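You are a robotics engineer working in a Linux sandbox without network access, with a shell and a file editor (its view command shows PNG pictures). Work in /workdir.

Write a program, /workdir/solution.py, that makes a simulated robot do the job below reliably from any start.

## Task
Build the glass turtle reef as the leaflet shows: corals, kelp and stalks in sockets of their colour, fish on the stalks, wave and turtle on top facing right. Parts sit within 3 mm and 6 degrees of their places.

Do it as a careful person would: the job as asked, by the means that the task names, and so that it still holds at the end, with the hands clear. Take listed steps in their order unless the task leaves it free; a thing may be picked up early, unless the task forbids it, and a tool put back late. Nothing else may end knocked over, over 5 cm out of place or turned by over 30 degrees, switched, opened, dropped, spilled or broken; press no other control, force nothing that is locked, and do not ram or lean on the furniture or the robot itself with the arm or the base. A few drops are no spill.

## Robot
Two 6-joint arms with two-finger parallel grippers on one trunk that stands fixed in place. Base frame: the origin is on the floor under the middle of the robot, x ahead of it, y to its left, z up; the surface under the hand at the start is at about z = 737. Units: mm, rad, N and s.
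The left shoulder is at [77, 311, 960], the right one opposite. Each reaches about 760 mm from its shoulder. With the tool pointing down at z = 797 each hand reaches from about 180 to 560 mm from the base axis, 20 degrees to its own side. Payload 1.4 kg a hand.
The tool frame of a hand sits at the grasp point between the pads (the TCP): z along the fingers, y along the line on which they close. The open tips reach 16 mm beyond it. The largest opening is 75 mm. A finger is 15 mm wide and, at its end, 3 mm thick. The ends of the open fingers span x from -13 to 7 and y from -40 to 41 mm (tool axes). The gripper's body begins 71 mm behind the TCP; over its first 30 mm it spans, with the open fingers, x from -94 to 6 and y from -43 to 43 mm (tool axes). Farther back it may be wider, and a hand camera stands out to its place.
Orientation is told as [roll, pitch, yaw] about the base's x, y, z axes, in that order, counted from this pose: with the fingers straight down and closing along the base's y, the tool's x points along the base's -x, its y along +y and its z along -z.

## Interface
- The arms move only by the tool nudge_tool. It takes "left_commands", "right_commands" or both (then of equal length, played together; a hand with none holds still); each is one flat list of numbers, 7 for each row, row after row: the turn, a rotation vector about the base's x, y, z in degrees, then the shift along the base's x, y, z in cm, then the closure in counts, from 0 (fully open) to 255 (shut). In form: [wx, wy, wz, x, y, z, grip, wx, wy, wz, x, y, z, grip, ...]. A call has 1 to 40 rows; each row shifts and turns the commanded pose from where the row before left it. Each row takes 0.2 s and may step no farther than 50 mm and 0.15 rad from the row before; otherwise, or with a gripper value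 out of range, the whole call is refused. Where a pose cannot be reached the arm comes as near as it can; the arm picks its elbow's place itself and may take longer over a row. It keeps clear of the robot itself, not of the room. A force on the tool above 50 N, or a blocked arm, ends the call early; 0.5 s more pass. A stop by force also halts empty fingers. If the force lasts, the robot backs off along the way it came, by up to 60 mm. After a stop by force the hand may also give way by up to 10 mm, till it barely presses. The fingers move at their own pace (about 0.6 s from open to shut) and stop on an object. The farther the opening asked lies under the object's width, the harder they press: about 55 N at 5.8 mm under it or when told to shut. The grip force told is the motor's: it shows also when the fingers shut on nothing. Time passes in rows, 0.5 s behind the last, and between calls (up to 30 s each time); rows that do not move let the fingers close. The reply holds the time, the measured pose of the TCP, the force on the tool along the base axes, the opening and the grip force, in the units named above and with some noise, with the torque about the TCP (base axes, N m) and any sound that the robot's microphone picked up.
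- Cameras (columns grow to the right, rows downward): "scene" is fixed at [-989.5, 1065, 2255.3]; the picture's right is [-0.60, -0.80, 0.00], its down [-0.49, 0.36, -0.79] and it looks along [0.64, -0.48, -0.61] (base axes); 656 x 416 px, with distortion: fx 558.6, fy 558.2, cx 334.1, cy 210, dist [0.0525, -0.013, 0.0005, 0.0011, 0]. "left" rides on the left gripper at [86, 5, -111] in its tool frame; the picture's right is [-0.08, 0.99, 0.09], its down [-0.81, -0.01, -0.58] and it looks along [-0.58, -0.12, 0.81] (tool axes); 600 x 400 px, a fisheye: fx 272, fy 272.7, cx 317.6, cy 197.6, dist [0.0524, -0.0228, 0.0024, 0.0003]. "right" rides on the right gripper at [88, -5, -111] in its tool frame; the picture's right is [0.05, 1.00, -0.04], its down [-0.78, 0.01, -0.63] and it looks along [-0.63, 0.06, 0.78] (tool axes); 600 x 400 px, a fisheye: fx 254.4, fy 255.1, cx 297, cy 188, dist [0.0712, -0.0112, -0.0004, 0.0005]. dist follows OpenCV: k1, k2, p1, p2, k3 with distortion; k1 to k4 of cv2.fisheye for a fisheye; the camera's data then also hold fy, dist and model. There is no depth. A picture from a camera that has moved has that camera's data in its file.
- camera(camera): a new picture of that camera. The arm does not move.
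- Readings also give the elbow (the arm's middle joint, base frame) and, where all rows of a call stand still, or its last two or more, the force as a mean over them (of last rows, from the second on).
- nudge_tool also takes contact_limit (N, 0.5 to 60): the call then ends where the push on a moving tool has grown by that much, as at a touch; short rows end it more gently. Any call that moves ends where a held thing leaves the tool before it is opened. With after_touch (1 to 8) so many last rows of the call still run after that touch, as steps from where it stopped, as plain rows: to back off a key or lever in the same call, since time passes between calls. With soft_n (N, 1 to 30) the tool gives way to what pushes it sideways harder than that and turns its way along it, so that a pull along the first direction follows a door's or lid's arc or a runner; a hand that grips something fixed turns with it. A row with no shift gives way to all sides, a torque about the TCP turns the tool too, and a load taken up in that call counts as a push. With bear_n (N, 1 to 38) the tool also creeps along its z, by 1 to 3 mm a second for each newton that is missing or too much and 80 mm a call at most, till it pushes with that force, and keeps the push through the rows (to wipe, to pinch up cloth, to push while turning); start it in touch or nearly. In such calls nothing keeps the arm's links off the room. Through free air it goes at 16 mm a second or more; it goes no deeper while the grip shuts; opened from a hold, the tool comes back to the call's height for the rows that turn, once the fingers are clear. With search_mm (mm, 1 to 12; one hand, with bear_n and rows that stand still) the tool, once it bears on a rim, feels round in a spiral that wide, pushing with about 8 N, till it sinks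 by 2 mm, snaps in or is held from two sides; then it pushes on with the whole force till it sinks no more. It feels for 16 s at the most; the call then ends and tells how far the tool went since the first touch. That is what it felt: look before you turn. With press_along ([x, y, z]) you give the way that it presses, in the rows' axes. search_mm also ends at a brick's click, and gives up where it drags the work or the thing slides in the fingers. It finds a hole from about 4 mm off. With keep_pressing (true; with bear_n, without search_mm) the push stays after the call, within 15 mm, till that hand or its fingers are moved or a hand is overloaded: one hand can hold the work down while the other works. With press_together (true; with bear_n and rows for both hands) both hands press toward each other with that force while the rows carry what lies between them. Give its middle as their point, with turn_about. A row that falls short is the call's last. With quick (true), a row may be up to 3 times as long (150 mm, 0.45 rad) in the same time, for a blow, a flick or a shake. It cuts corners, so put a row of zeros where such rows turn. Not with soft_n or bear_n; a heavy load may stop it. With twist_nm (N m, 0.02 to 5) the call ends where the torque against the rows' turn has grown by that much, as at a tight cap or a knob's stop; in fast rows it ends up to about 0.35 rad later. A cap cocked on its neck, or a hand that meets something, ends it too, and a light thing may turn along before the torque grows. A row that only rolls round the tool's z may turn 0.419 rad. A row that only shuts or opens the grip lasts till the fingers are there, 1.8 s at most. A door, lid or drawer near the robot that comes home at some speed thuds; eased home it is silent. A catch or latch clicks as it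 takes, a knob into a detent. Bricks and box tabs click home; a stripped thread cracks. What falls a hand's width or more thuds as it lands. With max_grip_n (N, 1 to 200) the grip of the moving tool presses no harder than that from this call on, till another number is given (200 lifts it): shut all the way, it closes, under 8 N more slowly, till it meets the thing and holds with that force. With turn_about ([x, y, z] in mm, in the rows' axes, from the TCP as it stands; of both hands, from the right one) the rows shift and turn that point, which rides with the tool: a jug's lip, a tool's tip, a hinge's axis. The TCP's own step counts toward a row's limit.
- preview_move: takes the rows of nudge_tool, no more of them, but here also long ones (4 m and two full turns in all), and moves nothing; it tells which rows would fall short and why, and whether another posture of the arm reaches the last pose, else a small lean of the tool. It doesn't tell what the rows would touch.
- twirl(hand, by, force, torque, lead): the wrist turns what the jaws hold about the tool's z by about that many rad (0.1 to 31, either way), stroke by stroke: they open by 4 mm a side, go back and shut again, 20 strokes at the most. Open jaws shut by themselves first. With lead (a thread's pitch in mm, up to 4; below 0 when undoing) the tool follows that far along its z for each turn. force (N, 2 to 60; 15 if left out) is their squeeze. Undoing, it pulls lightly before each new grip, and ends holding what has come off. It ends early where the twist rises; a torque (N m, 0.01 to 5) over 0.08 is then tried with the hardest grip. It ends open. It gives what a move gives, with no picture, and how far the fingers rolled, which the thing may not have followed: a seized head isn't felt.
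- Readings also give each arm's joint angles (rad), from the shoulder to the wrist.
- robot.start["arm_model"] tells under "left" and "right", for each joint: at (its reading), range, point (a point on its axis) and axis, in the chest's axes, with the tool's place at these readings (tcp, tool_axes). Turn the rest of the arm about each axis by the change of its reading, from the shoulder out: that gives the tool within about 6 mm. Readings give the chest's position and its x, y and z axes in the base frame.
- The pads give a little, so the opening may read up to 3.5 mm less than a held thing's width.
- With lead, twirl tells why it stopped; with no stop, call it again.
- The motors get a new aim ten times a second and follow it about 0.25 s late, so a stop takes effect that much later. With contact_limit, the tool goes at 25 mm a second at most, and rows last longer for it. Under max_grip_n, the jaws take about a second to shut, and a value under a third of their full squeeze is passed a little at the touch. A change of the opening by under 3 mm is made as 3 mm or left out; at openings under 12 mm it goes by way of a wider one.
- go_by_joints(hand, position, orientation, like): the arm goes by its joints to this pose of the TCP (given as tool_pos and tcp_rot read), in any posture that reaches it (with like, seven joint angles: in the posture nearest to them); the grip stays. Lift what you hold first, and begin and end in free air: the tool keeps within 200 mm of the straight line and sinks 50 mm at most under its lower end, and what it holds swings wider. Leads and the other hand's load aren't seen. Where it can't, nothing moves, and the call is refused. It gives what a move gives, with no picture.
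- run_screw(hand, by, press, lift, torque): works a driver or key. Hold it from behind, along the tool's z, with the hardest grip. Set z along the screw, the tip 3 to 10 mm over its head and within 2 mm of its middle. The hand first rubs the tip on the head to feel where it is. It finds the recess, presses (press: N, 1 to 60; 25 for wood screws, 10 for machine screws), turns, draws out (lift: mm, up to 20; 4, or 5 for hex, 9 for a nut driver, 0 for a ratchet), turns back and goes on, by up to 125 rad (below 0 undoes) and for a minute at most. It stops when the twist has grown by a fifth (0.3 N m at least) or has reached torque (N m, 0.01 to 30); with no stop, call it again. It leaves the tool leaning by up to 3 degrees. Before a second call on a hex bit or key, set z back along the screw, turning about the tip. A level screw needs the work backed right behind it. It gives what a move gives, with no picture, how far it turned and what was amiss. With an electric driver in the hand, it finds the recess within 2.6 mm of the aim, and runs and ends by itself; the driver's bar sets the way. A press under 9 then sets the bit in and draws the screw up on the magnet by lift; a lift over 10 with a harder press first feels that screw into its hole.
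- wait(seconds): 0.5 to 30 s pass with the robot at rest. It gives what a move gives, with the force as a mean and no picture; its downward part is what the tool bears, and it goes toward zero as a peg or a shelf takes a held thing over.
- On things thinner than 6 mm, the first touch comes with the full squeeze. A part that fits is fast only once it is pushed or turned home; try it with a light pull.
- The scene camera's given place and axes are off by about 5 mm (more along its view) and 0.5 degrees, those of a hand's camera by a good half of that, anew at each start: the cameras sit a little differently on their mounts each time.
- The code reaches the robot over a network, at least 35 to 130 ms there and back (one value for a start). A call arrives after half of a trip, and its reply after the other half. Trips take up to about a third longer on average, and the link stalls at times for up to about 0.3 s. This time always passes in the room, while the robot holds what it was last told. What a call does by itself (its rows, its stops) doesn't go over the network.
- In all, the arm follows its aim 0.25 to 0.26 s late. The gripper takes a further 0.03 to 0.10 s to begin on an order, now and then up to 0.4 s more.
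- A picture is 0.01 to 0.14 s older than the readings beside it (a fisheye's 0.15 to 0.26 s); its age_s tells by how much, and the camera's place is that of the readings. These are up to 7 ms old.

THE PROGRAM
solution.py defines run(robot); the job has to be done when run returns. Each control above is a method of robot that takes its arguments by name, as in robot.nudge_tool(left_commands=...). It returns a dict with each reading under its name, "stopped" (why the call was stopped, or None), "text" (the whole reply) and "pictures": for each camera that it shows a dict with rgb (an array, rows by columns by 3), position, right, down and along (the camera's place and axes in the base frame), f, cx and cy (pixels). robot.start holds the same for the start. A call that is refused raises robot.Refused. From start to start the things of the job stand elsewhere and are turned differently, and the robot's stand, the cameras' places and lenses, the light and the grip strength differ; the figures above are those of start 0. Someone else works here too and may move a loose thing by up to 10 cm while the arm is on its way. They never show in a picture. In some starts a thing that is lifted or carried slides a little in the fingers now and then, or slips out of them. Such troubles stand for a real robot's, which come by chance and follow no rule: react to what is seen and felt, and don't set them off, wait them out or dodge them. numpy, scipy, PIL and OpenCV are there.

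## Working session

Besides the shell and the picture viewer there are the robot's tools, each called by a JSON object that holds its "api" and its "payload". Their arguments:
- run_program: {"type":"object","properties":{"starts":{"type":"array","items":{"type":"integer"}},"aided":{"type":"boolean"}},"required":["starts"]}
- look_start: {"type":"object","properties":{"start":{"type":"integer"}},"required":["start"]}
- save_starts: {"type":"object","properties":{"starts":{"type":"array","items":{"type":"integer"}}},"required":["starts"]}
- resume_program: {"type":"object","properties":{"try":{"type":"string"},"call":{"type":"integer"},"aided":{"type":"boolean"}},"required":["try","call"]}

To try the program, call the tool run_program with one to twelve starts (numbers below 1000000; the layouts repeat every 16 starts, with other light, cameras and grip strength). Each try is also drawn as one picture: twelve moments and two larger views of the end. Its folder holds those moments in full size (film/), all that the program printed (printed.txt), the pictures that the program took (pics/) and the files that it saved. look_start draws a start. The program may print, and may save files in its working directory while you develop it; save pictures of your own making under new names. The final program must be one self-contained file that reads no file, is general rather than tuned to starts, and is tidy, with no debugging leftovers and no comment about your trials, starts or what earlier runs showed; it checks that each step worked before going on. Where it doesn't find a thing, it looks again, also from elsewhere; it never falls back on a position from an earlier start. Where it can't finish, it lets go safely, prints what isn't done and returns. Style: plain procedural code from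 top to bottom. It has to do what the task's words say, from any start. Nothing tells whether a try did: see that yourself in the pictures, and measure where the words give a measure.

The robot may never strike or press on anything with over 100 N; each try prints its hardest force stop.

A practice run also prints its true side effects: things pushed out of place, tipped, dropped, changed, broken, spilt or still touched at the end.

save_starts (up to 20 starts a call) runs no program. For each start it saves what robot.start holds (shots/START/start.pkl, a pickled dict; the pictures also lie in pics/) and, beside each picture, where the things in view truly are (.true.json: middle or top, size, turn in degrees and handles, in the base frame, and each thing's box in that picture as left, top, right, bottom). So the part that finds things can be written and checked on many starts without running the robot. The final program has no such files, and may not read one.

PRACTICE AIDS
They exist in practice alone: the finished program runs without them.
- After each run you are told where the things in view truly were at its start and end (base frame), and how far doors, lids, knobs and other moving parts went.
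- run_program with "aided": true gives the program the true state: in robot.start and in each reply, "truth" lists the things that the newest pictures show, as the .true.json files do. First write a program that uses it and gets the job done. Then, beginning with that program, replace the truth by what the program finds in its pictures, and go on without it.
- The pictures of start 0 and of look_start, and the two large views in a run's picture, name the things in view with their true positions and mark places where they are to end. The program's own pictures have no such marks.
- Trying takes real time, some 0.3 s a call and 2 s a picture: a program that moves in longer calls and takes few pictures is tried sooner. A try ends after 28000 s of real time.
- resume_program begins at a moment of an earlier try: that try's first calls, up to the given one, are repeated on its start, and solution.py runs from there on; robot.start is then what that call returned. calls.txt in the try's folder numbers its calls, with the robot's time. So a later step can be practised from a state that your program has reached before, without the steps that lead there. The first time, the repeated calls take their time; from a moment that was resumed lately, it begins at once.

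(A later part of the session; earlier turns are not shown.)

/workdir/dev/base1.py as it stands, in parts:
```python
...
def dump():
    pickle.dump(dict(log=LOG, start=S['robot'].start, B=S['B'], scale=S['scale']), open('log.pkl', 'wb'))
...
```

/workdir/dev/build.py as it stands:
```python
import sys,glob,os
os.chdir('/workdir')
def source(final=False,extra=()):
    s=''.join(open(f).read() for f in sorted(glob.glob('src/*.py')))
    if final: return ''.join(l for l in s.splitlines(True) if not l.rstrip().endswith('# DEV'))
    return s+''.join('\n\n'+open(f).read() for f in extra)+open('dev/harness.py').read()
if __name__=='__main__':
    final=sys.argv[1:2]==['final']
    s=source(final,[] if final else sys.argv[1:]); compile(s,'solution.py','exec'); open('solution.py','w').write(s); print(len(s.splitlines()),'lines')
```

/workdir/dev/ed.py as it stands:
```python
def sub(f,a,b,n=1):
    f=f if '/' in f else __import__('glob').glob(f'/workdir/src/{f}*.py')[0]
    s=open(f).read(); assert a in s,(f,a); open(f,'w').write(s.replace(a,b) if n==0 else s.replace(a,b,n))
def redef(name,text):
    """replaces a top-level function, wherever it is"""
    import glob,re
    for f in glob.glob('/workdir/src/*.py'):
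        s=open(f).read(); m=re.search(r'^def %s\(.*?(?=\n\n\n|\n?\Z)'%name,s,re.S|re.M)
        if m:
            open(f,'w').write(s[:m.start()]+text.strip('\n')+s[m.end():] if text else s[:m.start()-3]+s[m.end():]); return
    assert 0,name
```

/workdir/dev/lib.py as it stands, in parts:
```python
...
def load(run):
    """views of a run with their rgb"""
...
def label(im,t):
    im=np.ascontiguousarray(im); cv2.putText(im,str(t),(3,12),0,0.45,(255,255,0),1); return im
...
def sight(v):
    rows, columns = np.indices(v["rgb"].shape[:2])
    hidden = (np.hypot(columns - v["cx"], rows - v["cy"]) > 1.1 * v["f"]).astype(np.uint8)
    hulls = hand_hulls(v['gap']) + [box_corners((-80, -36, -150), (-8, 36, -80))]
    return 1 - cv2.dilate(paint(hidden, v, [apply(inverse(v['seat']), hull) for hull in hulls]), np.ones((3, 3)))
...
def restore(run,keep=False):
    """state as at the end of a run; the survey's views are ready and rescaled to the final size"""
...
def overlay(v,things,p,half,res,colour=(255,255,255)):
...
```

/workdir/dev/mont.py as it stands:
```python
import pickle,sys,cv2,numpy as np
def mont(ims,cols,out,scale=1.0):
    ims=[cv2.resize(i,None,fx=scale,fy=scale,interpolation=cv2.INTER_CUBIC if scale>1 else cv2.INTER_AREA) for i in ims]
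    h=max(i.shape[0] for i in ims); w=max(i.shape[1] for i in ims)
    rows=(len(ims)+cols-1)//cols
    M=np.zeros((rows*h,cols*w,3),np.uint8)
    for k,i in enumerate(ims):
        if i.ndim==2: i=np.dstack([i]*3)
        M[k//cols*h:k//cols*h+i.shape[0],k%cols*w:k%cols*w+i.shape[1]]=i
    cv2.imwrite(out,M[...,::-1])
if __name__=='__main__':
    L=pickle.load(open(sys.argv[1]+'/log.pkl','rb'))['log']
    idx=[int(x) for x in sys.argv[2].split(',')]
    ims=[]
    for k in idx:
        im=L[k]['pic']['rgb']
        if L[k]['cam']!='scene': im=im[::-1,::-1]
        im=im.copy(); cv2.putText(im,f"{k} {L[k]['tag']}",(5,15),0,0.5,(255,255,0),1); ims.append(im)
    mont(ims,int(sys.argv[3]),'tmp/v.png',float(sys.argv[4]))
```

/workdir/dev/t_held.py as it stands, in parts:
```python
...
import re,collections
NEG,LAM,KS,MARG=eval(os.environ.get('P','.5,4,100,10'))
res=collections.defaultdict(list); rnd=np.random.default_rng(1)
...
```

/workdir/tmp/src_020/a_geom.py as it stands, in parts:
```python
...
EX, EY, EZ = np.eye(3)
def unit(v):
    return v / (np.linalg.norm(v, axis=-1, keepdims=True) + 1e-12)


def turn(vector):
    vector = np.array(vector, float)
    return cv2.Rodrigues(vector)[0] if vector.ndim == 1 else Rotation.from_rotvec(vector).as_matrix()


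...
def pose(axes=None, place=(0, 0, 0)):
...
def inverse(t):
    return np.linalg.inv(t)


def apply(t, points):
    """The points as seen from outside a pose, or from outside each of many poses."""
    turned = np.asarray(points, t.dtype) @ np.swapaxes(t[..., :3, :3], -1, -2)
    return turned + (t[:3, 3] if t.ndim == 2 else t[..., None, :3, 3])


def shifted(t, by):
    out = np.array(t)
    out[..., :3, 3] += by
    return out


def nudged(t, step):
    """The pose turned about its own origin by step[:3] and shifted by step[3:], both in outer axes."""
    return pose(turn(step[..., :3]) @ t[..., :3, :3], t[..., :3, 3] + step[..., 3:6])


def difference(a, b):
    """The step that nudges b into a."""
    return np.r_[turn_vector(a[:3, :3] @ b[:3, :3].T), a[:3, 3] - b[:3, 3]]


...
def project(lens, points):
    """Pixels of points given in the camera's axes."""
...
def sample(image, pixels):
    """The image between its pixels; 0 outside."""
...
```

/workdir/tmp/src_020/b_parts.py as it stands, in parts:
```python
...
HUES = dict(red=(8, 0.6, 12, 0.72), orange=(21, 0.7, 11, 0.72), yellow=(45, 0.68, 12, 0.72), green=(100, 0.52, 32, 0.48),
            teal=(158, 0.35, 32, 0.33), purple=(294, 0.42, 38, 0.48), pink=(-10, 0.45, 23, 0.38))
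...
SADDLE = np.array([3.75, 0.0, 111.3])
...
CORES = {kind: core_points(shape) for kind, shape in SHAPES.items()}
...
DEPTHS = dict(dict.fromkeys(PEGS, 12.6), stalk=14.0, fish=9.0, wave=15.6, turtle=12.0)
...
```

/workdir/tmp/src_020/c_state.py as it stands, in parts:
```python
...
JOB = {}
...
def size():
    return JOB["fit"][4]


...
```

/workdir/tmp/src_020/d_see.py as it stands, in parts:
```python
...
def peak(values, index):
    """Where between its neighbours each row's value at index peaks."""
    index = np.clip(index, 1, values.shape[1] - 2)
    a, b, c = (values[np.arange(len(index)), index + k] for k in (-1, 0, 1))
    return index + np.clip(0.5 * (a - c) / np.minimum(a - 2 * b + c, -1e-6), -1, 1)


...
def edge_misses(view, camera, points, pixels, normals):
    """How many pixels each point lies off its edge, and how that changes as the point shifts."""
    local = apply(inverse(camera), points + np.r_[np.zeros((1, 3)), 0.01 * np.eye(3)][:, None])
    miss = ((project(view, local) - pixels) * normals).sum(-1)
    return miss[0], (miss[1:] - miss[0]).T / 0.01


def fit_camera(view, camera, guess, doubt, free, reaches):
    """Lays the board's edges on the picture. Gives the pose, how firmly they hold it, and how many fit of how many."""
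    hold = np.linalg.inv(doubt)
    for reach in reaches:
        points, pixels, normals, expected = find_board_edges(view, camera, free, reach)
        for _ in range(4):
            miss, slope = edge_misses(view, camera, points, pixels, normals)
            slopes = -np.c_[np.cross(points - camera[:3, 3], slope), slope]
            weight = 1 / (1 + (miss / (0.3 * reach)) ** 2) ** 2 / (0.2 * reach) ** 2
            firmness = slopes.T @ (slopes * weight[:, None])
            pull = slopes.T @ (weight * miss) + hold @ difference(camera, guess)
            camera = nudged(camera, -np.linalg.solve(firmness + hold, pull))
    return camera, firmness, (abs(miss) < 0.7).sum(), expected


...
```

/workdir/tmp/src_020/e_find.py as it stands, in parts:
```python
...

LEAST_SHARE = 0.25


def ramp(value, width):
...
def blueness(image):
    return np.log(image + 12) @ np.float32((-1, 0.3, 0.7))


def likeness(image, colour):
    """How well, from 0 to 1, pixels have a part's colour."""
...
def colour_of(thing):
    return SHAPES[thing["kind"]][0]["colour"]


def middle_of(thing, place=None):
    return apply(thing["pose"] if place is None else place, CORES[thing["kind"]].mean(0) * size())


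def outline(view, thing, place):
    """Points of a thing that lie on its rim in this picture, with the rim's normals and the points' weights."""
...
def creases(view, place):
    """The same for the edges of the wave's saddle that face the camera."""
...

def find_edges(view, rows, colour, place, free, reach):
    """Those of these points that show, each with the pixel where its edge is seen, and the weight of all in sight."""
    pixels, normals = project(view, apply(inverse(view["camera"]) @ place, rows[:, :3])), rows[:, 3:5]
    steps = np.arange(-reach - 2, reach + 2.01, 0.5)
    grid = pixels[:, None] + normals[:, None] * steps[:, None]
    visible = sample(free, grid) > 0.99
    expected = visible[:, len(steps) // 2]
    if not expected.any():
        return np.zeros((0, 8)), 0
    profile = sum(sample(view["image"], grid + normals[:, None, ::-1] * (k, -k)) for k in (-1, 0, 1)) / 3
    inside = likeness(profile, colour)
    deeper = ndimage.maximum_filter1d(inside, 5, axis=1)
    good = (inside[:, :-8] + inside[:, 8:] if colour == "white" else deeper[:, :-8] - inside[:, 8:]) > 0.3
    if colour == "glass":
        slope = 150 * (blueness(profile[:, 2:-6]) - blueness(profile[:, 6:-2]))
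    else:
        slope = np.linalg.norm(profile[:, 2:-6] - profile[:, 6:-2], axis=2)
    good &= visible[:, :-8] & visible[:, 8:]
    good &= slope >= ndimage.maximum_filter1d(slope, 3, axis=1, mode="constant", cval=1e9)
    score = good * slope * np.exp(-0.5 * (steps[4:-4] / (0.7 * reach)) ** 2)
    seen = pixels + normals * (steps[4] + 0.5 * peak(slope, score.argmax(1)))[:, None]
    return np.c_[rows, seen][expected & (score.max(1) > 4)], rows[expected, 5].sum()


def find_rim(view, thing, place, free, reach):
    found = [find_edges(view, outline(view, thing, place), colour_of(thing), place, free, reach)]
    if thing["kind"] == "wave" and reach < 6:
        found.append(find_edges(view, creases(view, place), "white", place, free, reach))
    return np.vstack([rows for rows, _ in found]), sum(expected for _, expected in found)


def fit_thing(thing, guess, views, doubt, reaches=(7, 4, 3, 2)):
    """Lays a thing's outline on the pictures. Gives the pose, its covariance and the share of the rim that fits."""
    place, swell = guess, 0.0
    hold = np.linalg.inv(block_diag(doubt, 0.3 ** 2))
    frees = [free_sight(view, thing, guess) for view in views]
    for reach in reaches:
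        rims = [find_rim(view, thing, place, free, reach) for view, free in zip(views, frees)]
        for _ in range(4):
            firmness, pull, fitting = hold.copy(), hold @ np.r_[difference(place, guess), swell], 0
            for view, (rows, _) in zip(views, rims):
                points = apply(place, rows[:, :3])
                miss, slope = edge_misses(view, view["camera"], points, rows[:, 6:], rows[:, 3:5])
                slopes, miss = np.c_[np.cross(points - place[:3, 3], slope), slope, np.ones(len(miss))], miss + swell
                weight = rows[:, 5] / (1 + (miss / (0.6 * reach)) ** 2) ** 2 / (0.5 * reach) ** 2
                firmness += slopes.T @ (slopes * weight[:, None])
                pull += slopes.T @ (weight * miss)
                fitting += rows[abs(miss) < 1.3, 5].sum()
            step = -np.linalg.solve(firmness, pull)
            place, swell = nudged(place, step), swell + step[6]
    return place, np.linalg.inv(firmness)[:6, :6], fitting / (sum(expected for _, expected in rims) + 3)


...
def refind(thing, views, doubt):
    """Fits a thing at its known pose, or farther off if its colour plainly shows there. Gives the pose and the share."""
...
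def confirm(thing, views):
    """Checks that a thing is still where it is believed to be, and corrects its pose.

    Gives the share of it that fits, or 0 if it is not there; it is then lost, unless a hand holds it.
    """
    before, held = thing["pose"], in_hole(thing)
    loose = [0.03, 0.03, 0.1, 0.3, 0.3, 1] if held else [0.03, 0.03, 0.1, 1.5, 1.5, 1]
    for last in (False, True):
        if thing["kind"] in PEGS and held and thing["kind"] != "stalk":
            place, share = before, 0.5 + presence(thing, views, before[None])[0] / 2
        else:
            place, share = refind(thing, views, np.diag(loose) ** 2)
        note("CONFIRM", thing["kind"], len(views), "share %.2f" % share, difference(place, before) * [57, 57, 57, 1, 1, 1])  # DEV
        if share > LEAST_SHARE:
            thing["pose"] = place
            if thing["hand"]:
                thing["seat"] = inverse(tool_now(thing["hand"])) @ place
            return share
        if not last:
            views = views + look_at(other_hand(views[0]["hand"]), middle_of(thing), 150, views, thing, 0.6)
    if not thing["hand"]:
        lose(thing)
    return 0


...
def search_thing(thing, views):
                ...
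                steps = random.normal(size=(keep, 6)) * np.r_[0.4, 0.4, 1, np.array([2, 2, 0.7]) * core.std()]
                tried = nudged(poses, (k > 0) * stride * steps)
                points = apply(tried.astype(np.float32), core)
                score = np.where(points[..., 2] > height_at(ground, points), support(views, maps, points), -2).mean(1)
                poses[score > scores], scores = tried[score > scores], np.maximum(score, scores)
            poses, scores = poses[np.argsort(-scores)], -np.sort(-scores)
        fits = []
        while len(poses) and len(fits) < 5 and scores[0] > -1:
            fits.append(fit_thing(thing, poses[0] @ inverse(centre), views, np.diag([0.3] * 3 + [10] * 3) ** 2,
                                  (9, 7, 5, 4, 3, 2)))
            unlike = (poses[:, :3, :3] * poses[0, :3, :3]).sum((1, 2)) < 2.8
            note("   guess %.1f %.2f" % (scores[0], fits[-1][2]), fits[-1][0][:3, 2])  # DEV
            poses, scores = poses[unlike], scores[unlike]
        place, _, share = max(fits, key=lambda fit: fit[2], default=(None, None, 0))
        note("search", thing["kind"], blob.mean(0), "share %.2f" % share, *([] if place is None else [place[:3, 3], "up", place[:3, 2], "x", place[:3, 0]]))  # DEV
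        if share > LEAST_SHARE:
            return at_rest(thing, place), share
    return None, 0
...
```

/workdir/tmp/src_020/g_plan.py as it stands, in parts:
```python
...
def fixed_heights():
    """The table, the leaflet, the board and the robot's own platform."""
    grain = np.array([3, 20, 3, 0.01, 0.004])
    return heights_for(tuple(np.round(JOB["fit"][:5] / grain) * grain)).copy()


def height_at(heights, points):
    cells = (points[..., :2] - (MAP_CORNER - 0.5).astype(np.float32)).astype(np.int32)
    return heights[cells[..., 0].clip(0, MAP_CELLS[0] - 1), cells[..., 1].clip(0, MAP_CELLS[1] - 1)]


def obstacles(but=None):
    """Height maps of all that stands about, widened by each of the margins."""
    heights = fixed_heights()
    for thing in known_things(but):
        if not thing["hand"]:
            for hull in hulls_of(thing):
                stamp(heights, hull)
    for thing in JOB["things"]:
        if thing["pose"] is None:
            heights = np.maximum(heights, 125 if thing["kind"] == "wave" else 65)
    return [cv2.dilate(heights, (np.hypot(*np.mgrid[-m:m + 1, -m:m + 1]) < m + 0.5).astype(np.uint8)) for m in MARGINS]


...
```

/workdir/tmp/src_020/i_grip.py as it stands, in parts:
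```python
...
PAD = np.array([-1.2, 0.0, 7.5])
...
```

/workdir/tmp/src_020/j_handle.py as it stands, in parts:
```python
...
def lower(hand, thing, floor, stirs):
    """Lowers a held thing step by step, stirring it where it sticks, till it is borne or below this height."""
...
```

```bash
cd /workdir && (OMP_NUM_THREADS=1 python3 dev/t_held.py 017_start34 020_start50 020_start54 > tmp/held_old.txt 2>&1 &) ; sleep 8; python3 - <<'E'
exec(open('dev/ed.py').read())
redef('find_edges','''
def edge_odds(view, rows, colour, place, free, reach):
    """Along the normal of each rim point, in half pixels: the odds that the rim lies there, or nan where it is hidden."""
    pixels, normals = project(view, apply(inverse(view["camera"]) @ place, rows[:, :3])), rows[:, 3:5]
    grid = pixels[:, None] + normals[:, None] * np.arange(-reach - 2, reach + 2.01, 0.5)[:, None]
    if not len(rows):
        return np.zeros((0, 4 * reach + 1))
    profile = sum(sample(view["image"], grid + normals[:, None, ::-1] * (k, -k)) for k in (-1, 0, 1)) / 3
    slope = np.linalg.norm(profile[:, 2:-6] - profile[:, 6:-2], axis=2)
    if colour == "glass":
        tint = ndimage.uniform_filter1d(np.tanh((blueness(profile) - 0.05) / 0.1), 5, axis=1)
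        sharp = slope / (slope + 0.15 * ndimage.uniform_filter1d(profile.mean(2) + 12, 13, axis=1)[:, 4:-4])
        odds = np.exp(5.5 * sharp + GA * tint[:, :-8] - GB * tint[:, 7:-1] - GC)
    else:
        inside = likeness(profile, colour)
        deeper = ndimage.maximum_filter1d(inside, 5, axis=1)
        odds = slope / 4 * ((inside[:, :-8] + inside[:, 8:] if colour == "white" else deeper[:, :-8] - inside[:, 8:]) > 0.3)
    visible = sample(free, grid) > 0.99
    summit = ndimage.maximum_filter1d(slope >= ndimage.maximum_filter1d(slope, 3, axis=1, mode="constant", cval=1e9), 3, axis=1)
    return np.where(visible[:, :-8] & visible[:, 8:], odds * summit, np.nan)
''')
redef('find_rim','''
def rim_odds(view, thing, place, free, reach):
    """The points on a thing's rim in a picture, and the odds along their normals."""
    parts = [(outline(view, thing, place), colour_of(thing))]
    if thing["kind"] == "wave":
        parts.append((creases(view, place), "white"))
    rows = np.vstack([rows for rows, _ in parts])
    odds = np.vstack([edge_odds(view, rows, colour, place, free, reach) for rows, colour in parts])
    points = apply(place, rows[:, :3])
    bare = points[:, 2] > height_at(fixed_heights(), points) - 2
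    return rows[bare], odds[bare]


def find_rim(view, thing, place, free, reach):
    """The rim points that show, each with the pixel where its edge is seen, and the weight of all in sight."""
    rows, odds = rim_odds(view, thing, place, free, reach)
    expected = np.isfinite(odds[:, 2 * reach])
    odds = np.nan_to_num(odds)
    score = odds * np.exp(-np.linspace(-1, 1, odds.shape[1]) ** 2)
    offset = 0.5 * peak(odds, score.argmax(1)) - reach
    seen = project(view, apply(inverse(view["camera"]) @ place, rows[:, :3])) + rows[:, 3:5] * offset[:, None]
    return np.c_[rows, seen][expected & (score.max(1) > 1)], rows[expected, 5].sum()


def slide_rim(thing, place, views, frees, guess, doubt, reach):
    """Of many poses round this one, that in which the most of the rim lies on edges."""
    gains, slopes = [], []
    for view, free in zip(views, frees):
        rows, odds = rim_odds(view, thing, place, free, reach)
        points, chance = apply(place, rows[:, :3]), np.nan_to_num(odds)
        chance = ndimage.maximum_filter1d(chance / (chance.max(1, keepdims=True) + 1), 3, axis=1)
        gain = ndimage.gaussian_filter1d(np.where(np.isnan(odds), 0, chance - NEG), 1 + reach / 12, axis=1)
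        gains.append(np.pad(gain, ((0, 0), (1, 1))) * rows[:, 5:])
        slope = edge_misses(view, view["camera"], points, 0, rows[:, 3:5])[1]
        slopes.append(np.c_[np.cross(points - place[:3, 3], slope), slope])
    gains, slopes, hold = np.vstack(gains), np.vstack(slopes), np.linalg.inv(doubt)
    random, middle, scatter = np.random.default_rng(0), np.zeros(6), doubt * (reach / 10) ** 2
    for count in (4000, 1000, 500, 500):
        steps = np.r_[random.multivariate_normal(middle, scatter, count, method="cholesky"), np.zeros((1, 6))]
        cells = np.clip(2 * (steps @ slopes.T + reach) + 1.5, 0, 4 * reach + 2).astype(int)
        off = steps + difference(place, guess)
        costs = LAM * np.sqrt((off @ hold * off).sum(1)) - gains[np.arange(len(gains)), cells].sum(1)
        best = steps[np.argsort(costs)[:30]]
        middle, scatter = best[0], np.cov(best.T) + 0.05 * scatter
    return nudged(place, middle)
''')
redef('overlap','')
redef('refind','')
sub('e_find','''def fit_thing(thing, guess, views, doubt, reaches=(7, 4, 3, 2)):''','''def fit_thing(thing, guess, views, doubt):''')
sub('e_find','''    for reach in reaches:
        rims =''','''    for reach in (22, 10):
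        place = slide_rim(thing, place, views, frees, guess, doubt, reach)
    for reach in (4, 3, 2):
        rims =''')
sub('e_find','''            fits.append(fit_thing(thing, poses[0] @ inverse(centre), views, np.diag([0.3] * 3 + [10] * 3) ** 2,
                                  (9, 7, 5, 4, 3, 2)))''','''            place = poses[0] @ inverse(centre)
            fits.append(fit_thing(thing, place, views, doubt_about(place, poses[0], [0.12] * 3 + [2.5] * 3)))''')
sub('e_find','''def fit_thing(''','''def doubt_about(place, pivot, spreads):
    """The covariance of a pose that may have turned about a pivot and shifted, by so much in the pivot's axes."""
    slopes = block_diag(pivot[:3, :3], pivot[:3, :3]) * spreads
    slopes[3:, :3] = np.cross(slopes[:3, :3].T, place[:3, 3] - pivot[:3, 3]).T
    return slopes @ slopes.T


def fit_thing(''')
sub('e_find','''place, share = refind(thing, views, np.diag(loose) ** 2)''','''place, _, share = fit_thing(thing, before, views, np.diag(loose) ** 2)''')
sub('e_find','LEAST_SHARE = 0.25\n','LEAST_SHARE = 0.25\nGA, GB, GC, NEG, LAM = 2, 2.5, 4.3, 0.25, 1.5\n')
sub('g_plan','''grain) * grain)).copy()''','''grain) * grain))''')
sub('g_plan','''    heights = fixed_heights()
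    for thing in known''','''    heights = fixed_heights().copy()
    for thing in known''')
sub('dev/t_held.py',"NEG,LAM,KS,MARG=eval(os.environ.get('P','.5,4,100,10'))","exec(os.environ.get('P',''))\ndef refind(t,vs,d): return fit_thing(t,t['pose'],vs,d)[::2]")
E
time OMP_NUM_THREADS=1 python3 dev/t_held.py 017_start34 020_start50 020_start54; sleep 100; cat tmp/held_old.txt
```

```text
020_start54 719 wave [0.6  0.41 9.78 5.89 5.54 5.39 1.41 2.33]
anem 6 share 0.79/0.86 pres 0.69/0.81 move 2.1/2.7 rot 2.7 wrong [1 1 2 6] none [0 0 0 0]
brai 7 share 0.37/0.78 pres 0.20/0.38 move 1.6/4.1 rot 6.7 wrong [3 6 5 7] none [0 0 0 0]
stag 5 share 0.81/0.85 pres 0.86/0.87 move 2.1/3.9 rot 2.0 wrong [0 3 1 1] none [0 0 0 4]
spon 6 share 0.73/0.76 pres 0.56/0.68 move 1.8/2.5 rot 2.4 wrong [2 4 2 3] none [0 0 0 3]
stal 6 share 0.91/0.93 pres 0.38/0.74 move 1.2/2.2 rot 1.9 wrong [0 6 0 6] none [0 0 0 0]
kelp 4 share 0.82/0.89 pres 0.61/0.69 move 2.4/3.0 rot 1.6 wrong [0 0 0 0] none [0 0 0 2]
fish 6 share 0.75/0.85 pres 0.55/0.75 move 1.3/2.7 rot 9.7 wrong [0 0 0 2] none [0 0 0 2]
wave 4 share 0.60/0.70 pres -0.07/0.27 move 2.8/9.8 rot 5.9 wrong [2 1 0 2] none [0 0 0 0]
turt 1 share 0.75/0.75 pres 0.71/0.71 move 0.6/0.6 rot 1.3 wrong [0 0 0 0] none [0 0 0 0]
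020_start50 122 brain [0.74 0.79 4.77 1.68 0.53 0.17 0.52 3.05]
020_start54 98 brain [ 0.15  0.44  4.95 11.66  4.12  3.73 -1.   -1.  ]
020_start54 719 wave [0.5  0.44 4.54 2.69 0.27 0.09 0.08 0.13]
anem 6 share 0.61/0.64 pres 0.70/0.80 move 2.0/2.8 rot 6.2 wrong [2 1 3 6] none [0 0 0 0]
brai 7 share 0.15/0.57 pres 0.18/0.44 move 2.8/5.0 rot 11.7 wrong [3 3 4 5] none [0 0 1 1]
stag 5 share 0.64/0.70 pres 0.85/0.87 move 2.3/3.8 rot 2.3 wrong [0 0 1 2] none [0 0 0 0]
spon 6 share 0.55/0.68 pres 0.56/0.70 move 1.9/2.8 rot 7.0 wrong [3 3 3 3] none [0 0 0 0]
stal 6 share 0.87/0.92 pres 0.41/0.75 move 1.0/1.7 rot 1.9 wrong [2 2 0 4] none [0 0 0 0]
kelp 4 share 0.66/0.81 pres 0.66/0.71 move 2.9/3.1 rot 8.0 wrong [0 0 0 0] none [0 0 0 0]
fish 6 share 0.66/0.73 pres 0.55/0.75 move 1.3/2.7 rot 9.8 wrong [0 0 0 3] none [0 0 0 0]
wave 4 share 0.41/0.47 pres -0.09/0.25 move 2.0/4.5 rot 2.7 wrong [1 2 0 1] none [0 0 0 0]
turt 1 share 0.67/0.67 pres 0.70/0.70 move 0.5/0.5 rot 1.4 wrong [0 0 0 0] none [0 0 0 0]
real	0m14.695s
user	0m14.094s
sys	0m0.361s
```

```bash
cd /workdir && cat > dev/evr <<'E'
#!/bin/bash
# events of a run between two calls
echo "== $1"; W=${W:-130} dev/ev runs/$1 | awk -F'[][]' -v a=$2 -v b=$3 '$2>=a && $2<=b' | grep -v -E "FAILED|STEP" | sed -E "s/, None|None, |, ''|share //g; s/([0-9]\.[0-9][0-9])[0-9]+/\1/g"
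E
chmod +x dev/evr; dev/evr 020_start48 117 210; dev/evr 020_start52 176 272 | grep -v PLAN;  dev/evr 020_start55 50 326 | grep -v PLAN; dev/evr 020_start59 127 270 | grep -v PLAN
```

```text
== 020_start48
[118] CONFIRM brain 1 0.88 [0. 0. 0. 0. 0. 0.]
[123] TAKE brain left gap 21.4 of 22.4 lean 0
[125] PLAN 3 brain 0.4 [67.79 169.59 34.46] [True, ([-57.16, 16.57, 7.09])]
[131] HELD brain 2 0.59 [0.49 -1.37 -0.48 0.8 -0.02 0.82]
[144] TAP brain 0 [-0.06 0.16 0.92] [-0.42 -0.29 -7.49] [-1.2, 0.8, 0.6]
[149] CONFIRM brain 2 0.82 [0. 0. 0. 0. 0. 0.]
[149] PLAN 3 brain 0.4 [-57.16 16.57 12.33] ['left', 22.42]
[153] CONFIRM brain 1 0.79 [0. 0. 0. 0. 0. 0.]
[157] TAKE brain left gap 21.4 of 22.4 lean nan
[159] PLAN 3 brain 0.4 [-57.92 16.77 42.59] [True, ([-57.16, 16.57, 7.09])]
[164] HELD brain 2 0.41 [0.74 0.39 -0.08 -0.47 -0.73 0.1]
[176] TAP brain 0 [-0.29 0.52 1.59] [-0.95 -0.28 -7.4] [2.6, -3.0, 5.4]
[181] CONFIRM brain 2 0.77 [0. 0. 0. 0. 0. 0.]
[181] PLAN 3 brain 0.4 [-57.16 16.57 12.46] ['left', 22.42]
[185] CONFIRM brain 1 0.81 [0. 0. 0. 0. 0. 0.]
[187] TAKE brain left gap 21.4 of 22.4 lean 0
[189] PLAN 3 brain 0.4 [-56.76 15.27 44.07] [True, ([-57.16, 16.57, 7.09])]
[194] HELD brain 2 0.67 [-0.68 -1.07 0.18 0.34 -0.51 -3.95]
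[205] TAP brain 0 [0.17 0.09 1.25] [0.06 -0.18 -13.14] [0.8, -2.5, 7.9]
[210] CONFIRM brain 2 0.87 [0. 0. 0. 0. 0. 0.]
[210] PLAN 4 staghorn 3.3 [0. -218.6 4.58] ['left', 18.58]
== 020_start52
[177] CONFIRM staghorn 1 0.85 [0. 0. 0. 0. 0. 0.]
[181] TAKE staghorn left gap 18.5 of 18.2 lean 15
[188] HELD staghorn 2 0.59 [-0.15 -1.83 -1.52 -3. 0.38 5.39]
[194] HELD staghorn 2 0.72 [-0.48 -1.79 0.9 1.62 -2.21 -2.95]
[204] TAP staghorn 0 [0.02 -0.12 1.14] [-1.53 -1.32 -10.32] [2.1, -0.4, 6.7]
[209] CONFIRM staghorn 2 0.71 [0. 0. 0. 0. 0. 0.]
[212] CONFIRM staghorn 1 0.51 [0. 0. 0. 0. 0. 0.]
[218] TAKE staghorn left gap 18.1 of 18.2 lean 15
[224] HELD staghorn 2 0.78 [0.84 -0.19 -0.25 0.08 -0.06 -2.47]
[237] TAP staghorn 0 [0.12 -0.63 0.46] [-0.93 -1.6 -9.39] [1.7, 0.4, 0.1]
[242] CONFIRM staghorn 2 0.57 [0. 0. 0. 0. 0. 0.]
[246] CONFIRM staghorn 1 0.45 [0. 0. 0. 0. 0. 0.]
[250] TAKE staghorn left gap 18.3 of 18.2 lean 15
[256] HELD staghorn 2 0.84 [0.37 -0.16 -0.41 -0.48 1.33 -2.5]
[267] TAP staghorn 0 [-0.58 -0.34 0.66] [-0.53 -0.74 -12.75] [0.9, 0.6, 8.3]
[272] CONFIRM staghorn 2 0.72 [0. 0. 0. 0. 0. 0.]
== 020_start55
[51] CONFIRM anemone 1 0.90 [0. 0. 0. 0. 0. 0.]
[56] TAKE anemone left gap 20.1 of 20.4 lean 0
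[63] HELD anemone 2 0.73 [3.36 -0.05 -0.1 0.65 3.03 1.21]
[80] TAP anemone 0 [-0.5 0.62 2.23] [-0.54 -0.49 -7.82] [1.7, -1.1, 0.2]
[85] CONFIRM anemone 2 0.69 [0. 0. 0. 0. 0. 0.]
[88] CONFIRM anemone 1 0.67 [0. 0. 0. 0. 0. 0.]
[94] TAKE anemone right gap 20.5 of 20.4 lean 0
[100] HELD anemone 2 0.66 [0.55 1.39 -0.03 -1.08 0.77 -3.17]
[116] TAP anemone 0 [0.53 -0.51 0.82] [0.93 -1.18 -7.44] [-0.5, -0.4, 0.6]
[121] CONFIRM anemone 2 0.76 [0. 0. 0. 0. 0. 0.]
[124] CONFIRM anemone 1 0.74 [0. 0. 0. 0. 0. 0.]
[130] TAKE anemone right gap 20.9 of 20.4 lean 0
[136] HELD anemone 2 0.73 [2.5 -2.14 -0.44 2.18 -1.17 -5.]
[140] HELD anemone 2 0.77 [-1.47 -0.48 -0.5 0.74 -0.87 1.54]
[150] TAP anemone 0 [-0.41 -0.47 1.34] [-0.16 0.26 -12.08] [-0.7, 0.5, 5.0]
[155] CONFIRM anemone 2 0.83 [0. 0. 0. 0. 0. 0.]
[157] CONFIRM brain 1 0.90 [0. 0. 0. 0. 0. 0.]
[160] TAKE brain right gap 21.3 of 22.4 lean nan
[168] HELD brain 2 0.45 [2.41 -4.76 -3.28 1.33 -3.24 7.84]
[170] move right 7 at [-138.66 -266.83 33.77] lag [0.81 -1.08 -7.08] 0.7 F [1.3, 0.9, 1.3] gap 21.3 33.8 stopped in row 6 (right h
[186] CONFIRM brain 1 0.90 [0. 0. 0. 0. 0. 0.]
[189] TAKE brain right gap 21.3 of 22.4 lean 0
[196] HELD brain 2 0.62 [-0.28 1.25 -0.36 -1.76 0.74 1.93]
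[207] TAP brain 0 [-0.24 -0.37 0.6] [0.34 -0.61 -13.19] [-1.9, 0.7, 9.9]
[212] CONFIRM brain 2 0.89 [0. 0. 0. 0. 0. 0.]
[214] CONFIRM brain 1 -0.13 [0. 0. 0. 0. 0. 0.]
[217] CONFIRM brain 2 -0.18 [0. 0. 0. 0. 0. 0.]
[228] CONFIRM brain 1 -0.05 [0. 0. 0. 0. 0. 0.]
[231] CONFIRM brain 2 -0.14 [0. 0. 0. 0. 0. 0.]
[242] CONFIRM brain 1 -0.08 [0. 0. 0. 0. 0. 0.]
[245] CONFIRM brain 2 -0.16 [0. 0. 0. 0. 0. 0.]
[289] search brain [-137.04 -261.95 24.39] 0.94 [-136.67 -264.1 1.63] up [-0.01 0.07 1.] x [-0.4 -0.91 0.06]
[296] CONFIRM brain 3 0.86 [3.31 -0.26 1.02 -0. 0.73 -0.37]
[298] CONFIRM brain 1 0.88 [-0.24 0.06 1.09 -0.03 0.06 0.35]
[302] TAKE brain right gap 21.7 of 22.4 lean 1
[311] HELD brain 2 0.60 [-0.22 -0.08 0.47 0.04 0.5 -0.65]
[321] TAP brain 0 [0.03 -0.14 1.38] [0.22 -0.64 -12.82] [-2.5, -0.2, 7.8]
[326] CONFIRM brain 2 0.87 [0. 0. 0. 0. 0. 0.]
== 020_start59
[129] CONFIRM brain 1 0.88 [0. 0. 0. 0. 0. 0.]
[132] TAKE brain left gap 21.4 of 22.2 lean 0
[139] HELD brain 2 0.51 [-1.58 1.87 -0.39 -2.14 -3.78 5.21]
[146] HELD brain 2 0.60 [2.16 0.07 0.12 0.03 1.62 -1.36]
[157] TAP brain 0 [-0.02 -0.19 2.11] [0.6 1.39 1.34] [-0.1, -1.8, 14.3]
[168] TAP brain 1 [-1.08 -1.38 0.72] [-1.48 -1.91 -7.93] [0.7, -1.1, -0.5]
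[173] CONFIRM brain 2 0.66 [0. 0. 0. 0. 0. 0.]
[176] CONFIRM brain 1 0.60 [0. 0. 0. 0. 0. 0.]
[180] TAKE brain right gap 20.8 of 22.2 lean 15
[186] HELD brain 2 0.28 [0.81 -0.62 0.06 0.24 -0.63 -2.41]
[200] TAP brain 0 [0.36 0.34 0.75] [0.29 -0.5 -10.82] [1.1, 0.5, 8.4]
[205] CONFIRM brain 2 0.68 [0. 0. 0. 0. 0. 0.]
[208] CONFIRM staghorn 1 0.94 [0. 0. 0. 0. 0. 0.]
[212] TAKE staghorn left gap 18.4 of 18.4 lean 8
[219] HELD staghorn 2 0.70 [0.15 -1.68 0.18 0.95 0.16 0.67]
[234] TAP staghorn 0 [-0.56 0.11 1.13] [-0.19 0.79 -8.33] [0.9, 0.2, 0.6]
[239] CONFIRM staghorn 2 0.76 [0. 0. 0. 0. 0. 0.]
[242] CONFIRM staghorn 1 0.85 [0. 0. 0. 0. 0. 0.]
[248] TAKE staghorn left gap 18.2 of 18.4 lean 8
[254] HELD staghorn 2 0.81 [0.96 0.1 -0.01 -0.98 -0.22 -3.48]
[262] TAP staghorn 0 [0.27 0.32 1.28] [4.19 -1.41 0.48] [2.4, -2.2, 5.9]
```

```bash
cd /workdir
cat > dev/h_set.py <<'E'
# in-hand cases with the foot's true place from the insertion that followed -> tmp/hset/*.pkl
exec(open('dev/lib.py').read())
import re
os.makedirs('tmp/hset',exist_ok=True)
vec=lambda s: np.array(s.split(),float)
for run in sys.argv[1:]:
    R=restore('runs/'+run,True); V=R['views']; out=[]; cur=None
    for l in open(f'runs/{run}/notes.txt'):
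        if 'TAKE' in l: cur=None; first=True
        m=re.match(r'\[(\d+)\] HELD (\w+) (\d) share (\S+) \[(.*?)\]',l)
        if m:
            cur=None
            if m[3]!='1':
                c=int(m[1]); vs=[dict(v) for v in V if v['call']<=c][-int(m[3]):]
                t=[t for t in vs[-1]['things'] if t['hand']==vs[0]['hand']][-1]
                cur=dict(run=run,call=c,vs=vs,t=t,old=nudged(t['pose'],vec(m[5])/[57,57,57,1,1,1]),first=first)
            first=False
        m=re.match(r'\[(\d+)\] TAP (\w+) (\d+) \[(.*?)\] \[(.*?)\]',l)
        if m and cur and vec(m[5])[2]<-6 and int(m[3])<2:
            d=vec(m[5]); d[2]+=DEPTHS[m[2]]*size(); d[2]*=abs(d[2])<2
            cur['true']=shifted(cur['old'],-d); cur.update(things=cur['vs'][-1]['things'],fit=JOB['fit'],hues=dict(JOB['hues']))
            cur['vs']=[dict({k:v[k] for k in 'f fy cx cy dist model camera call hand tool other sight'.split()},image=np.clip(v['image']*.8,0,255).round().astype(np.uint8)) for v in map(ready,cur['vs'])]
            out.append(cur); cur=None
    pickle.dump(out,open(f'tmp/hset/{run}.pkl','wb')); print(run,len(out))
E
cat > dev/t_held.py <<'E'
exec(open('dev/lib.py').read())
import collections
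SP=[0.04,0.08,0.05,2,0.6,2]; SHOW=0; STEPS_=((0,0,0,4,0,0),(0,0,0,0,0,4),(0,.15,0,0,0,0))
exec(os.environ.get('P',''))
res=collections.defaultdict(list); rnd=np.random.default_rng(1); ims=[]
for f in sorted(glob.glob('tmp/hset/*.pkl')):
    for c in pickle.load(open(f,'rb')):
        t=c['t']
        if sys.argv[1:] and t['kind'] not in sys.argv[1:]: continue
        JOB.update(things=c['things'],fit=c['fit'],hues=c['hues']); vs=c['vs']
        for v in vs: v['rgb']=v['image']; v['image']=v['image'].astype(np.float32)/.8
        pad=vs[0]['tool']@pose(None,PAD); e=[]; p0=t['pose']
        for step in ((0,)*6,)+STEPS_:
            g=pad@nudged(np.eye(4),np.array(step)*rnd.choice([-1.,1]))@inverse(pad)@(c['true'] if any(step) else p0); t['pose']=g
            q,cov,sh=fit_thing(t,g,vs,doubt_about(g,pad,SP)); e.append(np.linalg.norm((q-c['true'])[:2,3]))
            if not any(step): first=(sh,np.sqrt(np.linalg.eigvalsh(cov[3:5,3:5])[1]),(q-c['true'])[2,3],np.linalg.norm((c['old']-c['true'])[:2,3]),np.linalg.norm((p0-c['true'])[:2,3]))
            if SHOW and len(e)==SHOW and e[-1]>2 and len(ims)<20: ims+=[label(overlay(v,[dict(t,pose=q)],middle_of(t),h,125/h)[:250,:250],'%s %d %s'%(c['run'][-2:],v['call'],(q-c['true'])[:3,3].round(1))) for v in vs for h in [75 if t['kind']=='wave' else 35]]
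        res[t['kind']].append((*first,*e))
print(os.environ.get('P',''))
res['all']=sum(res.values(),[])
for k,r in res.items():
    r=np.array(r)
    if k=='all' or not os.environ.get('Q'): print(k[:4],len(r),'share %.2f/%.2f sd %.2f/%.2f dz %.1f+-%.1f | xy old %.2f prior %.2f new %.2f'%(r[:,0].min(),np.median(r[:,0]),np.median(r[:,1]),r[:,1].max(),r[:,2].mean(),r[:,2].std(),*r[:,3:6].mean(0)),'wrong',(r[:,5:]>2).sum(0))
if ims: mont(ims,4,'tmp/m.png')
E
export OMP_NUM_THREADS=1; ls runs | grep -E "^020" | xargs -n 4 -P 2 python3 dev/h_set.py; time P="SHOW=1" python3 dev/t_held.py
```

```text
020_start48 21
020_start49 19
020_start50 3
020_start52 21
020_start54 21
020_start55 20
020_start59 22
020_start61 8
SHOW=1
anem 18 share 0.77/0.86 sd 0.83/1.28 dz 0.2+-0.4 | xy old 0.81 prior 1.76 new 1.12 wrong [2 3 4 5]
brai 18 share 0.33/0.74 sd 0.85/2.00 dz 0.1+-1.6 | xy old 0.88 prior 1.51 new 0.82 wrong [0 2 0 3]
stag 25 share 0.68/0.89 sd 0.69/2.42 dz -0.0+-0.4 | xy old 1.08 prior 1.71 new 1.10 wrong [2 3 5 4]
spon 19 share 0.57/0.89 sd 0.41/1.99 dz -0.0+-0.5 | xy old 0.88 prior 1.33 new 0.97 wrong [1 3 3 4]
stal 18 share 0.83/0.93 sd 0.34/2.88 dz 0.3+-1.1 | xy old 0.90 prior 1.17 new 0.88 wrong [2 3 2 3]
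kelp 12 share 0.66/0.88 sd 0.47/0.79 dz 0.4+-0.6 | xy old 0.67 prior 1.37 new 0.67 wrong [0 0 0 0]
fish 19 share 0.64/0.83 sd 0.33/0.53 dz 0.0+-0.6 | xy old 1.83 prior 2.13 new 1.83 wrong [10  8  8  7]
wave 4 share 0.59/0.65 sd 0.28/0.48 dz -0.0+-1.4 | xy old 2.21 prior 2.31 new 1.82 wrong [2 2 2 2]
turt 2 share 0.66/0.71 sd 0.15/0.15 dz 0.5+-1.0 | xy old 0.80 prior 0.84 new 1.07 wrong [0 0 0 0]
all 135 share 0.33/0.86 sd 0.49/2.88 dz 0.1+-0.9 | xy old 1.06 prior 1.60 new 1.10 wrong [19 24 24 28]
real	0m23.398s
user	0m22.824s
sys	0m0.544s
```

View /workdir/tmp/m.png

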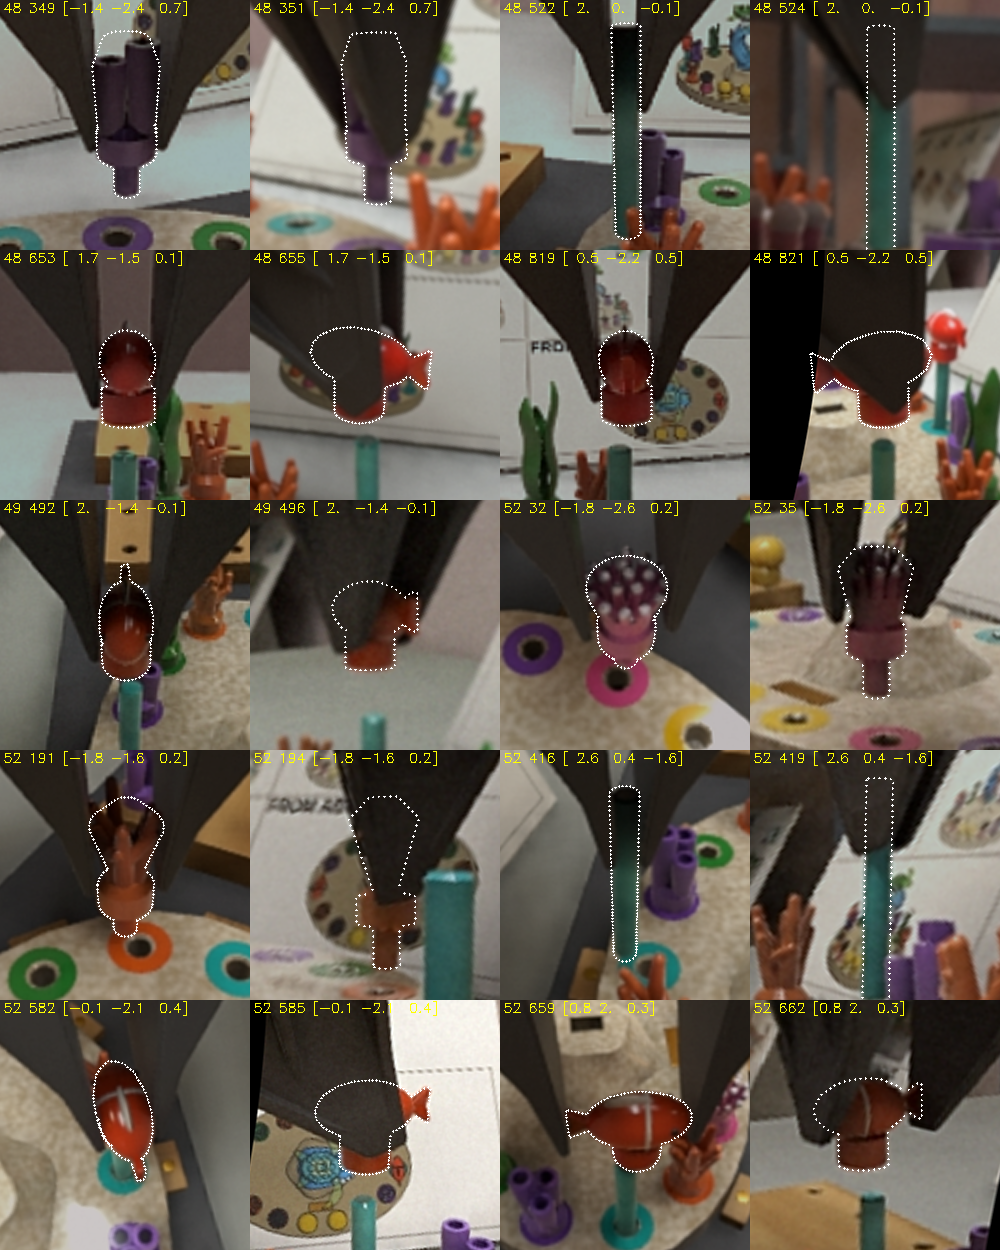

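```bash
cd /workdir && export OMP_NUM_THREADS=1 && python3 - <<'E'
exec(open('dev/ed.py').read())
sub('dev/t_held.py',"(c['true'] if any(step) else p0)","(q0 if any(step) else p0)")
sub('dev/t_held.py',"e.append(np.linalg.norm((q-c['true'])[:2,3]))","e.append(np.linalg.norm((q-q0)[:3,3]*(1,1,.5))*2 if any(step) else np.linalg.norm((q-c['true'])[:2,3]))")
sub('dev/t_held.py',"if not any(step): first=","if not any(step): q0=q; first=")
E
cat > dev/t_wfit.py <<'E'
exec(open('dev/lib.py').read())
SHOW=0; exec(os.environ.get('P',''))
W=[v for v in pickle.load(open('tmp/wset.pkl','rb')) if v['slot']]
JOB.update(fit=np.r_[470,0,755,0,1,np.zeros(36)],things=[],hues=HUES); rnd=np.random.default_rng(0); out=[]; ims=[]
def vis(v):
    JOB['fit'][4]=v['size']; return sample(v['sight'].astype(np.float32),project(v,apply(inverse(v['camera'])@v['place'],CORES['wave']))).mean()
W=[v for v in W if vis(v)>.6 and np.linalg.norm(v['camera'][:3,3]-(0,0,70))<300]
for k in range(400):
    a,b=rnd.choice(W,2,replace=False); d=[unit(v['camera'][:3,3]-(0,0,70)) for v in (a,b)]
    if a['run']!=b['run'] or abs(d[0]@d[1])>.75 or len(out)>=50: continue
    JOB['fit'][4]=a['size']; vs=[dict(v,image=v['image'].astype(np.float32),rgb=np.clip(v['image'],0,255).astype(np.uint8),other=dict(tool=pose(None,(0,0,-3000)),gap=0)) for v in (a,b)]
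    p0=a['place']; pad=p0@pose(None,SADDLE); S=np.array([0.04,0.06,0.04,1.5,1.5,1.5]); t=dict(kind='wave',pose=p0); r=[]
    for amp in (0,1.3):
        g=pad@nudged(np.eye(4),amp*S*rnd.normal(size=6))@inverse(pad)@p0
        q,cov,sh=fit_thing(t,g,vs,doubt_about(g,pad,S)); r+=[np.linalg.norm(apply(q,EZ*20)-apply(p0,EZ*20)),57*np.linalg.norm(difference(q,p0)[:3]),sh]
        if amp==0: dd=difference(q,p0)*[57,57,57,1,1,1]
    if SHOW and r[3]>2 and len(ims)<20: ims+=[label(overlay(v,[dict(t,pose=q)],middle_of(t),75,125/75)[:250,:250],'%s %d %.1f'%(v['run'][-2:],v['call'],r[3])) for v in vs]
    g=shifted(p0,np.r_[unit(np.cross(d[0]+d[1],EZ))[:2]*90,20]); r.append(fit_thing(t,g,vs,doubt_about(g,g@pose(None,SADDLE),S))[2])
    g=p0@pose(turn(EZ*np.pi)); r.append(fit_thing(t,g,vs,doubt_about(g,g@pose(None,SADDLE),S))[2]); out.append(r+list(dd))
o=np.array(out); print(os.environ.get('P',''),len(o),'| mm deg share (x2), absent, flipped: median',np.median(o[:,:8],0),'worst10%',np.percentile(o[:,:8]*[1,1,-1,1,1,-1,1,1],90,0),'wrong',(o[:,[0,3]]>2).sum(0),'bias',np.median(o[:,8:],0))
if ims: mont(ims,4,'tmp/m.png')
E
printf '%s\n' "GC=4.3" "GA=2.5;GB=2;GC=4.3" "GA=3;GB=2;GC=4.5" "GA=2;GB=3;GC=5.5" "GA=2;GB=2;GC=5" "GA=2;GB=2.5;GC=5;LAM=4" | xargs -P 2 -I{} sh -c 'P="{}" python3 dev/t_wfit.py' | sed -E 's/ +/ /g'
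printf '%s\n' "NEG=.25" "NEG=.1" "NEG=.45" "LAM=.7" "LAM=3" "SP=[.06,.08,.05,2,.6,2]" | xargs -P 2 -I{} sh -c 'Q=1 P="{}" python3 dev/t_held.py | tr "\n" " "; echo'
```

```text
GA=2.5;GB=2;GC=4.3 50 | mm deg share (x2), absent, flipped: median [1.34 1.48 0.55 1.67 1.61 0.52 0.15 0.31] worst10% [ 4.96 3.67 -0.4 6.55 8.71 -0.37 0.22 0.42] wrong [15 24] bias [-0.23 -0.17 -0.01 0. -0.61 0.29]
GC=4.3 50 | mm deg share (x2), absent, flipped: median [1.31 1.48 0.66 1.11 1.81 0.66 0.23 0.41] worst10% [ 3.42 3.23 -0.57 4.91 3.54 -0.56 0.35 0.48] wrong [12 17] bias [ 0.04 -0.36 0.18 0.23 -0.31 0.2 ]
GA=2;GB=3;GC=5.5 50 | mm deg share (x2), absent, flipped: median [1.33 1.6 0.51 1.23 1.66 0.51 0.18 0.28] worst10% [ 2.96 2.99 -0.38 5.16 4.04 -0.37 0.26 0.39] wrong [13 14] bias [ 0.02 -0.32 0.2 0.17 -0.33 0.34]
GA=3;GB=2;GC=4.5 50 | mm deg share (x2), absent, flipped: median [1.83 1.54 0.47 3.47 3.27 0.41 0.11 0.31] worst10% [12.59 7.91 -0.28 17.65 10.09 -0.24 0.2 0.4 ] wrong [23 30] bias [-0.38 -0.22 0.03 0.25 -0.8 -0.2 ]
GA=2;GB=2.5;GC=5;LAM=4 50 | mm deg share (x2), absent, flipped: median [1.15 1.23 0.52 1.74 1.64 0.51 0.15 0.27] worst10% [ 2.91 2.4 -0.4 4.86 4.17 -0.37 0.25 0.38] wrong [12 20] bias [-0.18 -0.3 0.23 0.1 -0.33 0.27]
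GA=2;GB=2;GC=5 50 | mm deg share (x2), absent, flipped: median [1.59 1.46 0.44 2.32 2.5 0.39 0.12 0.26] worst10% [ 4.97 3.65 -0.3 14.46 9.16 -0.24 0.19 0.36] wrong [18 27] bias [-0.13 -0.21 0.02 -0.04 -0.6 0.28]
NEG=.25 all 135 share 0.33/0.86 sd 0.49/2.88 dz 0.1+-0.9 | xy old 1.06 prior 1.60 new 1.10 wrong [19 16 21 35] 
NEG=.1 all 135 share 0.50/0.86 sd 0.49/2.88 dz 0.1+-0.8 | xy old 1.06 prior 1.60 new 1.09 wrong [19 15 22 37] 
NEG=.45 all 135 share 0.13/0.87 sd 0.51/2.88 dz 0.5+-2.5 | xy old 1.06 prior 1.60 new 2.38 wrong [23 22 35 40] 
LAM=.7 all 135 share 0.29/0.86 sd 0.49/2.88 dz 0.1+-0.8 | xy old 1.06 prior 1.60 new 1.25 wrong [19 17 18 32] 
LAM=3 all 135 share 0.41/0.86 sd 0.50/2.88 dz 0.2+-0.7 | xy old 1.06 prior 1.60 new 1.11 wrong [21 19 39 34] 
SP=[.06,.08,.05,2,.6,2] all 135 share 0.46/0.86 sd 0.53/3.02 dz 0.1+-0.8 | xy old 1.06 prior 1.60 new 1.08 wrong [18 18 25 40] 
```

```bash
cd /workdir && export OMP_NUM_THREADS=1 && printf '%s\n' "GA=1.5;GB=3;GC=5.5;NEG=.1" "GA=1;GB=3;GC=6;NEG=.1" "GA=1.5;GB=3;GC=6.5;NEG=0.05" "GA=1;GB=2;GC=5;NEG=.1;SHOW=1"  | xargs -P 2 -I{} sh -c 'P="{}" python3 dev/t_wfit.py' | sed -E 's/ +/ /g; s/.mm deg.*median//'
```

```text
GA=1.5;GB=3;GC=5.5;NEG=.1 50 | [1.16 1.47 0.57 1.24 1.83 0.57 0.26 0.36] worst10% [ 2.33 2.6 -0.47 4.41 3.59 -0.47 0.36 0.43] wrong [11 16] bias [ 0.08 -0.3 0.61 0.25 -0.14 0.25]
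GA=1;GB=3;GC=6;NEG=.1 50 | [1.23 1.4 0.51 1.1 1.67 0.5 0.24 0.34] worst10% [ 2.33 2.51 -0.39 2.89 4.65 -0.39 0.35 0.41] wrong [ 7 12] bias [ 0.07 -0.26 0.45 0.25 -0.08 0.24]
GA=1.5;GB=3;GC=6.5;NEG=0.05 50 | [1.58 1.5 0.34 1.89 1.66 0.33 0.16 0.26] worst10% [ 3.29 2.78 -0.18 4.39 3.68 -0.17 0.22 0.35] wrong [18 22] bias [-0.17 -0.22 -0. 0.07 -0.5 -0.09]
GA=1;GB=2;GC=5;NEG=.1;SHOW=1 50 | [1.21 1.39 0.57 1.23 1.56 0.56 0.27 0.35] worst10% [ 2.39 2.62 -0.47 3.29 3.77 -0.45 0.34 0.43] wrong [ 7 12] bias [ 0.14 -0.3 0.47 0.28 -0.13 0.2 ]
```

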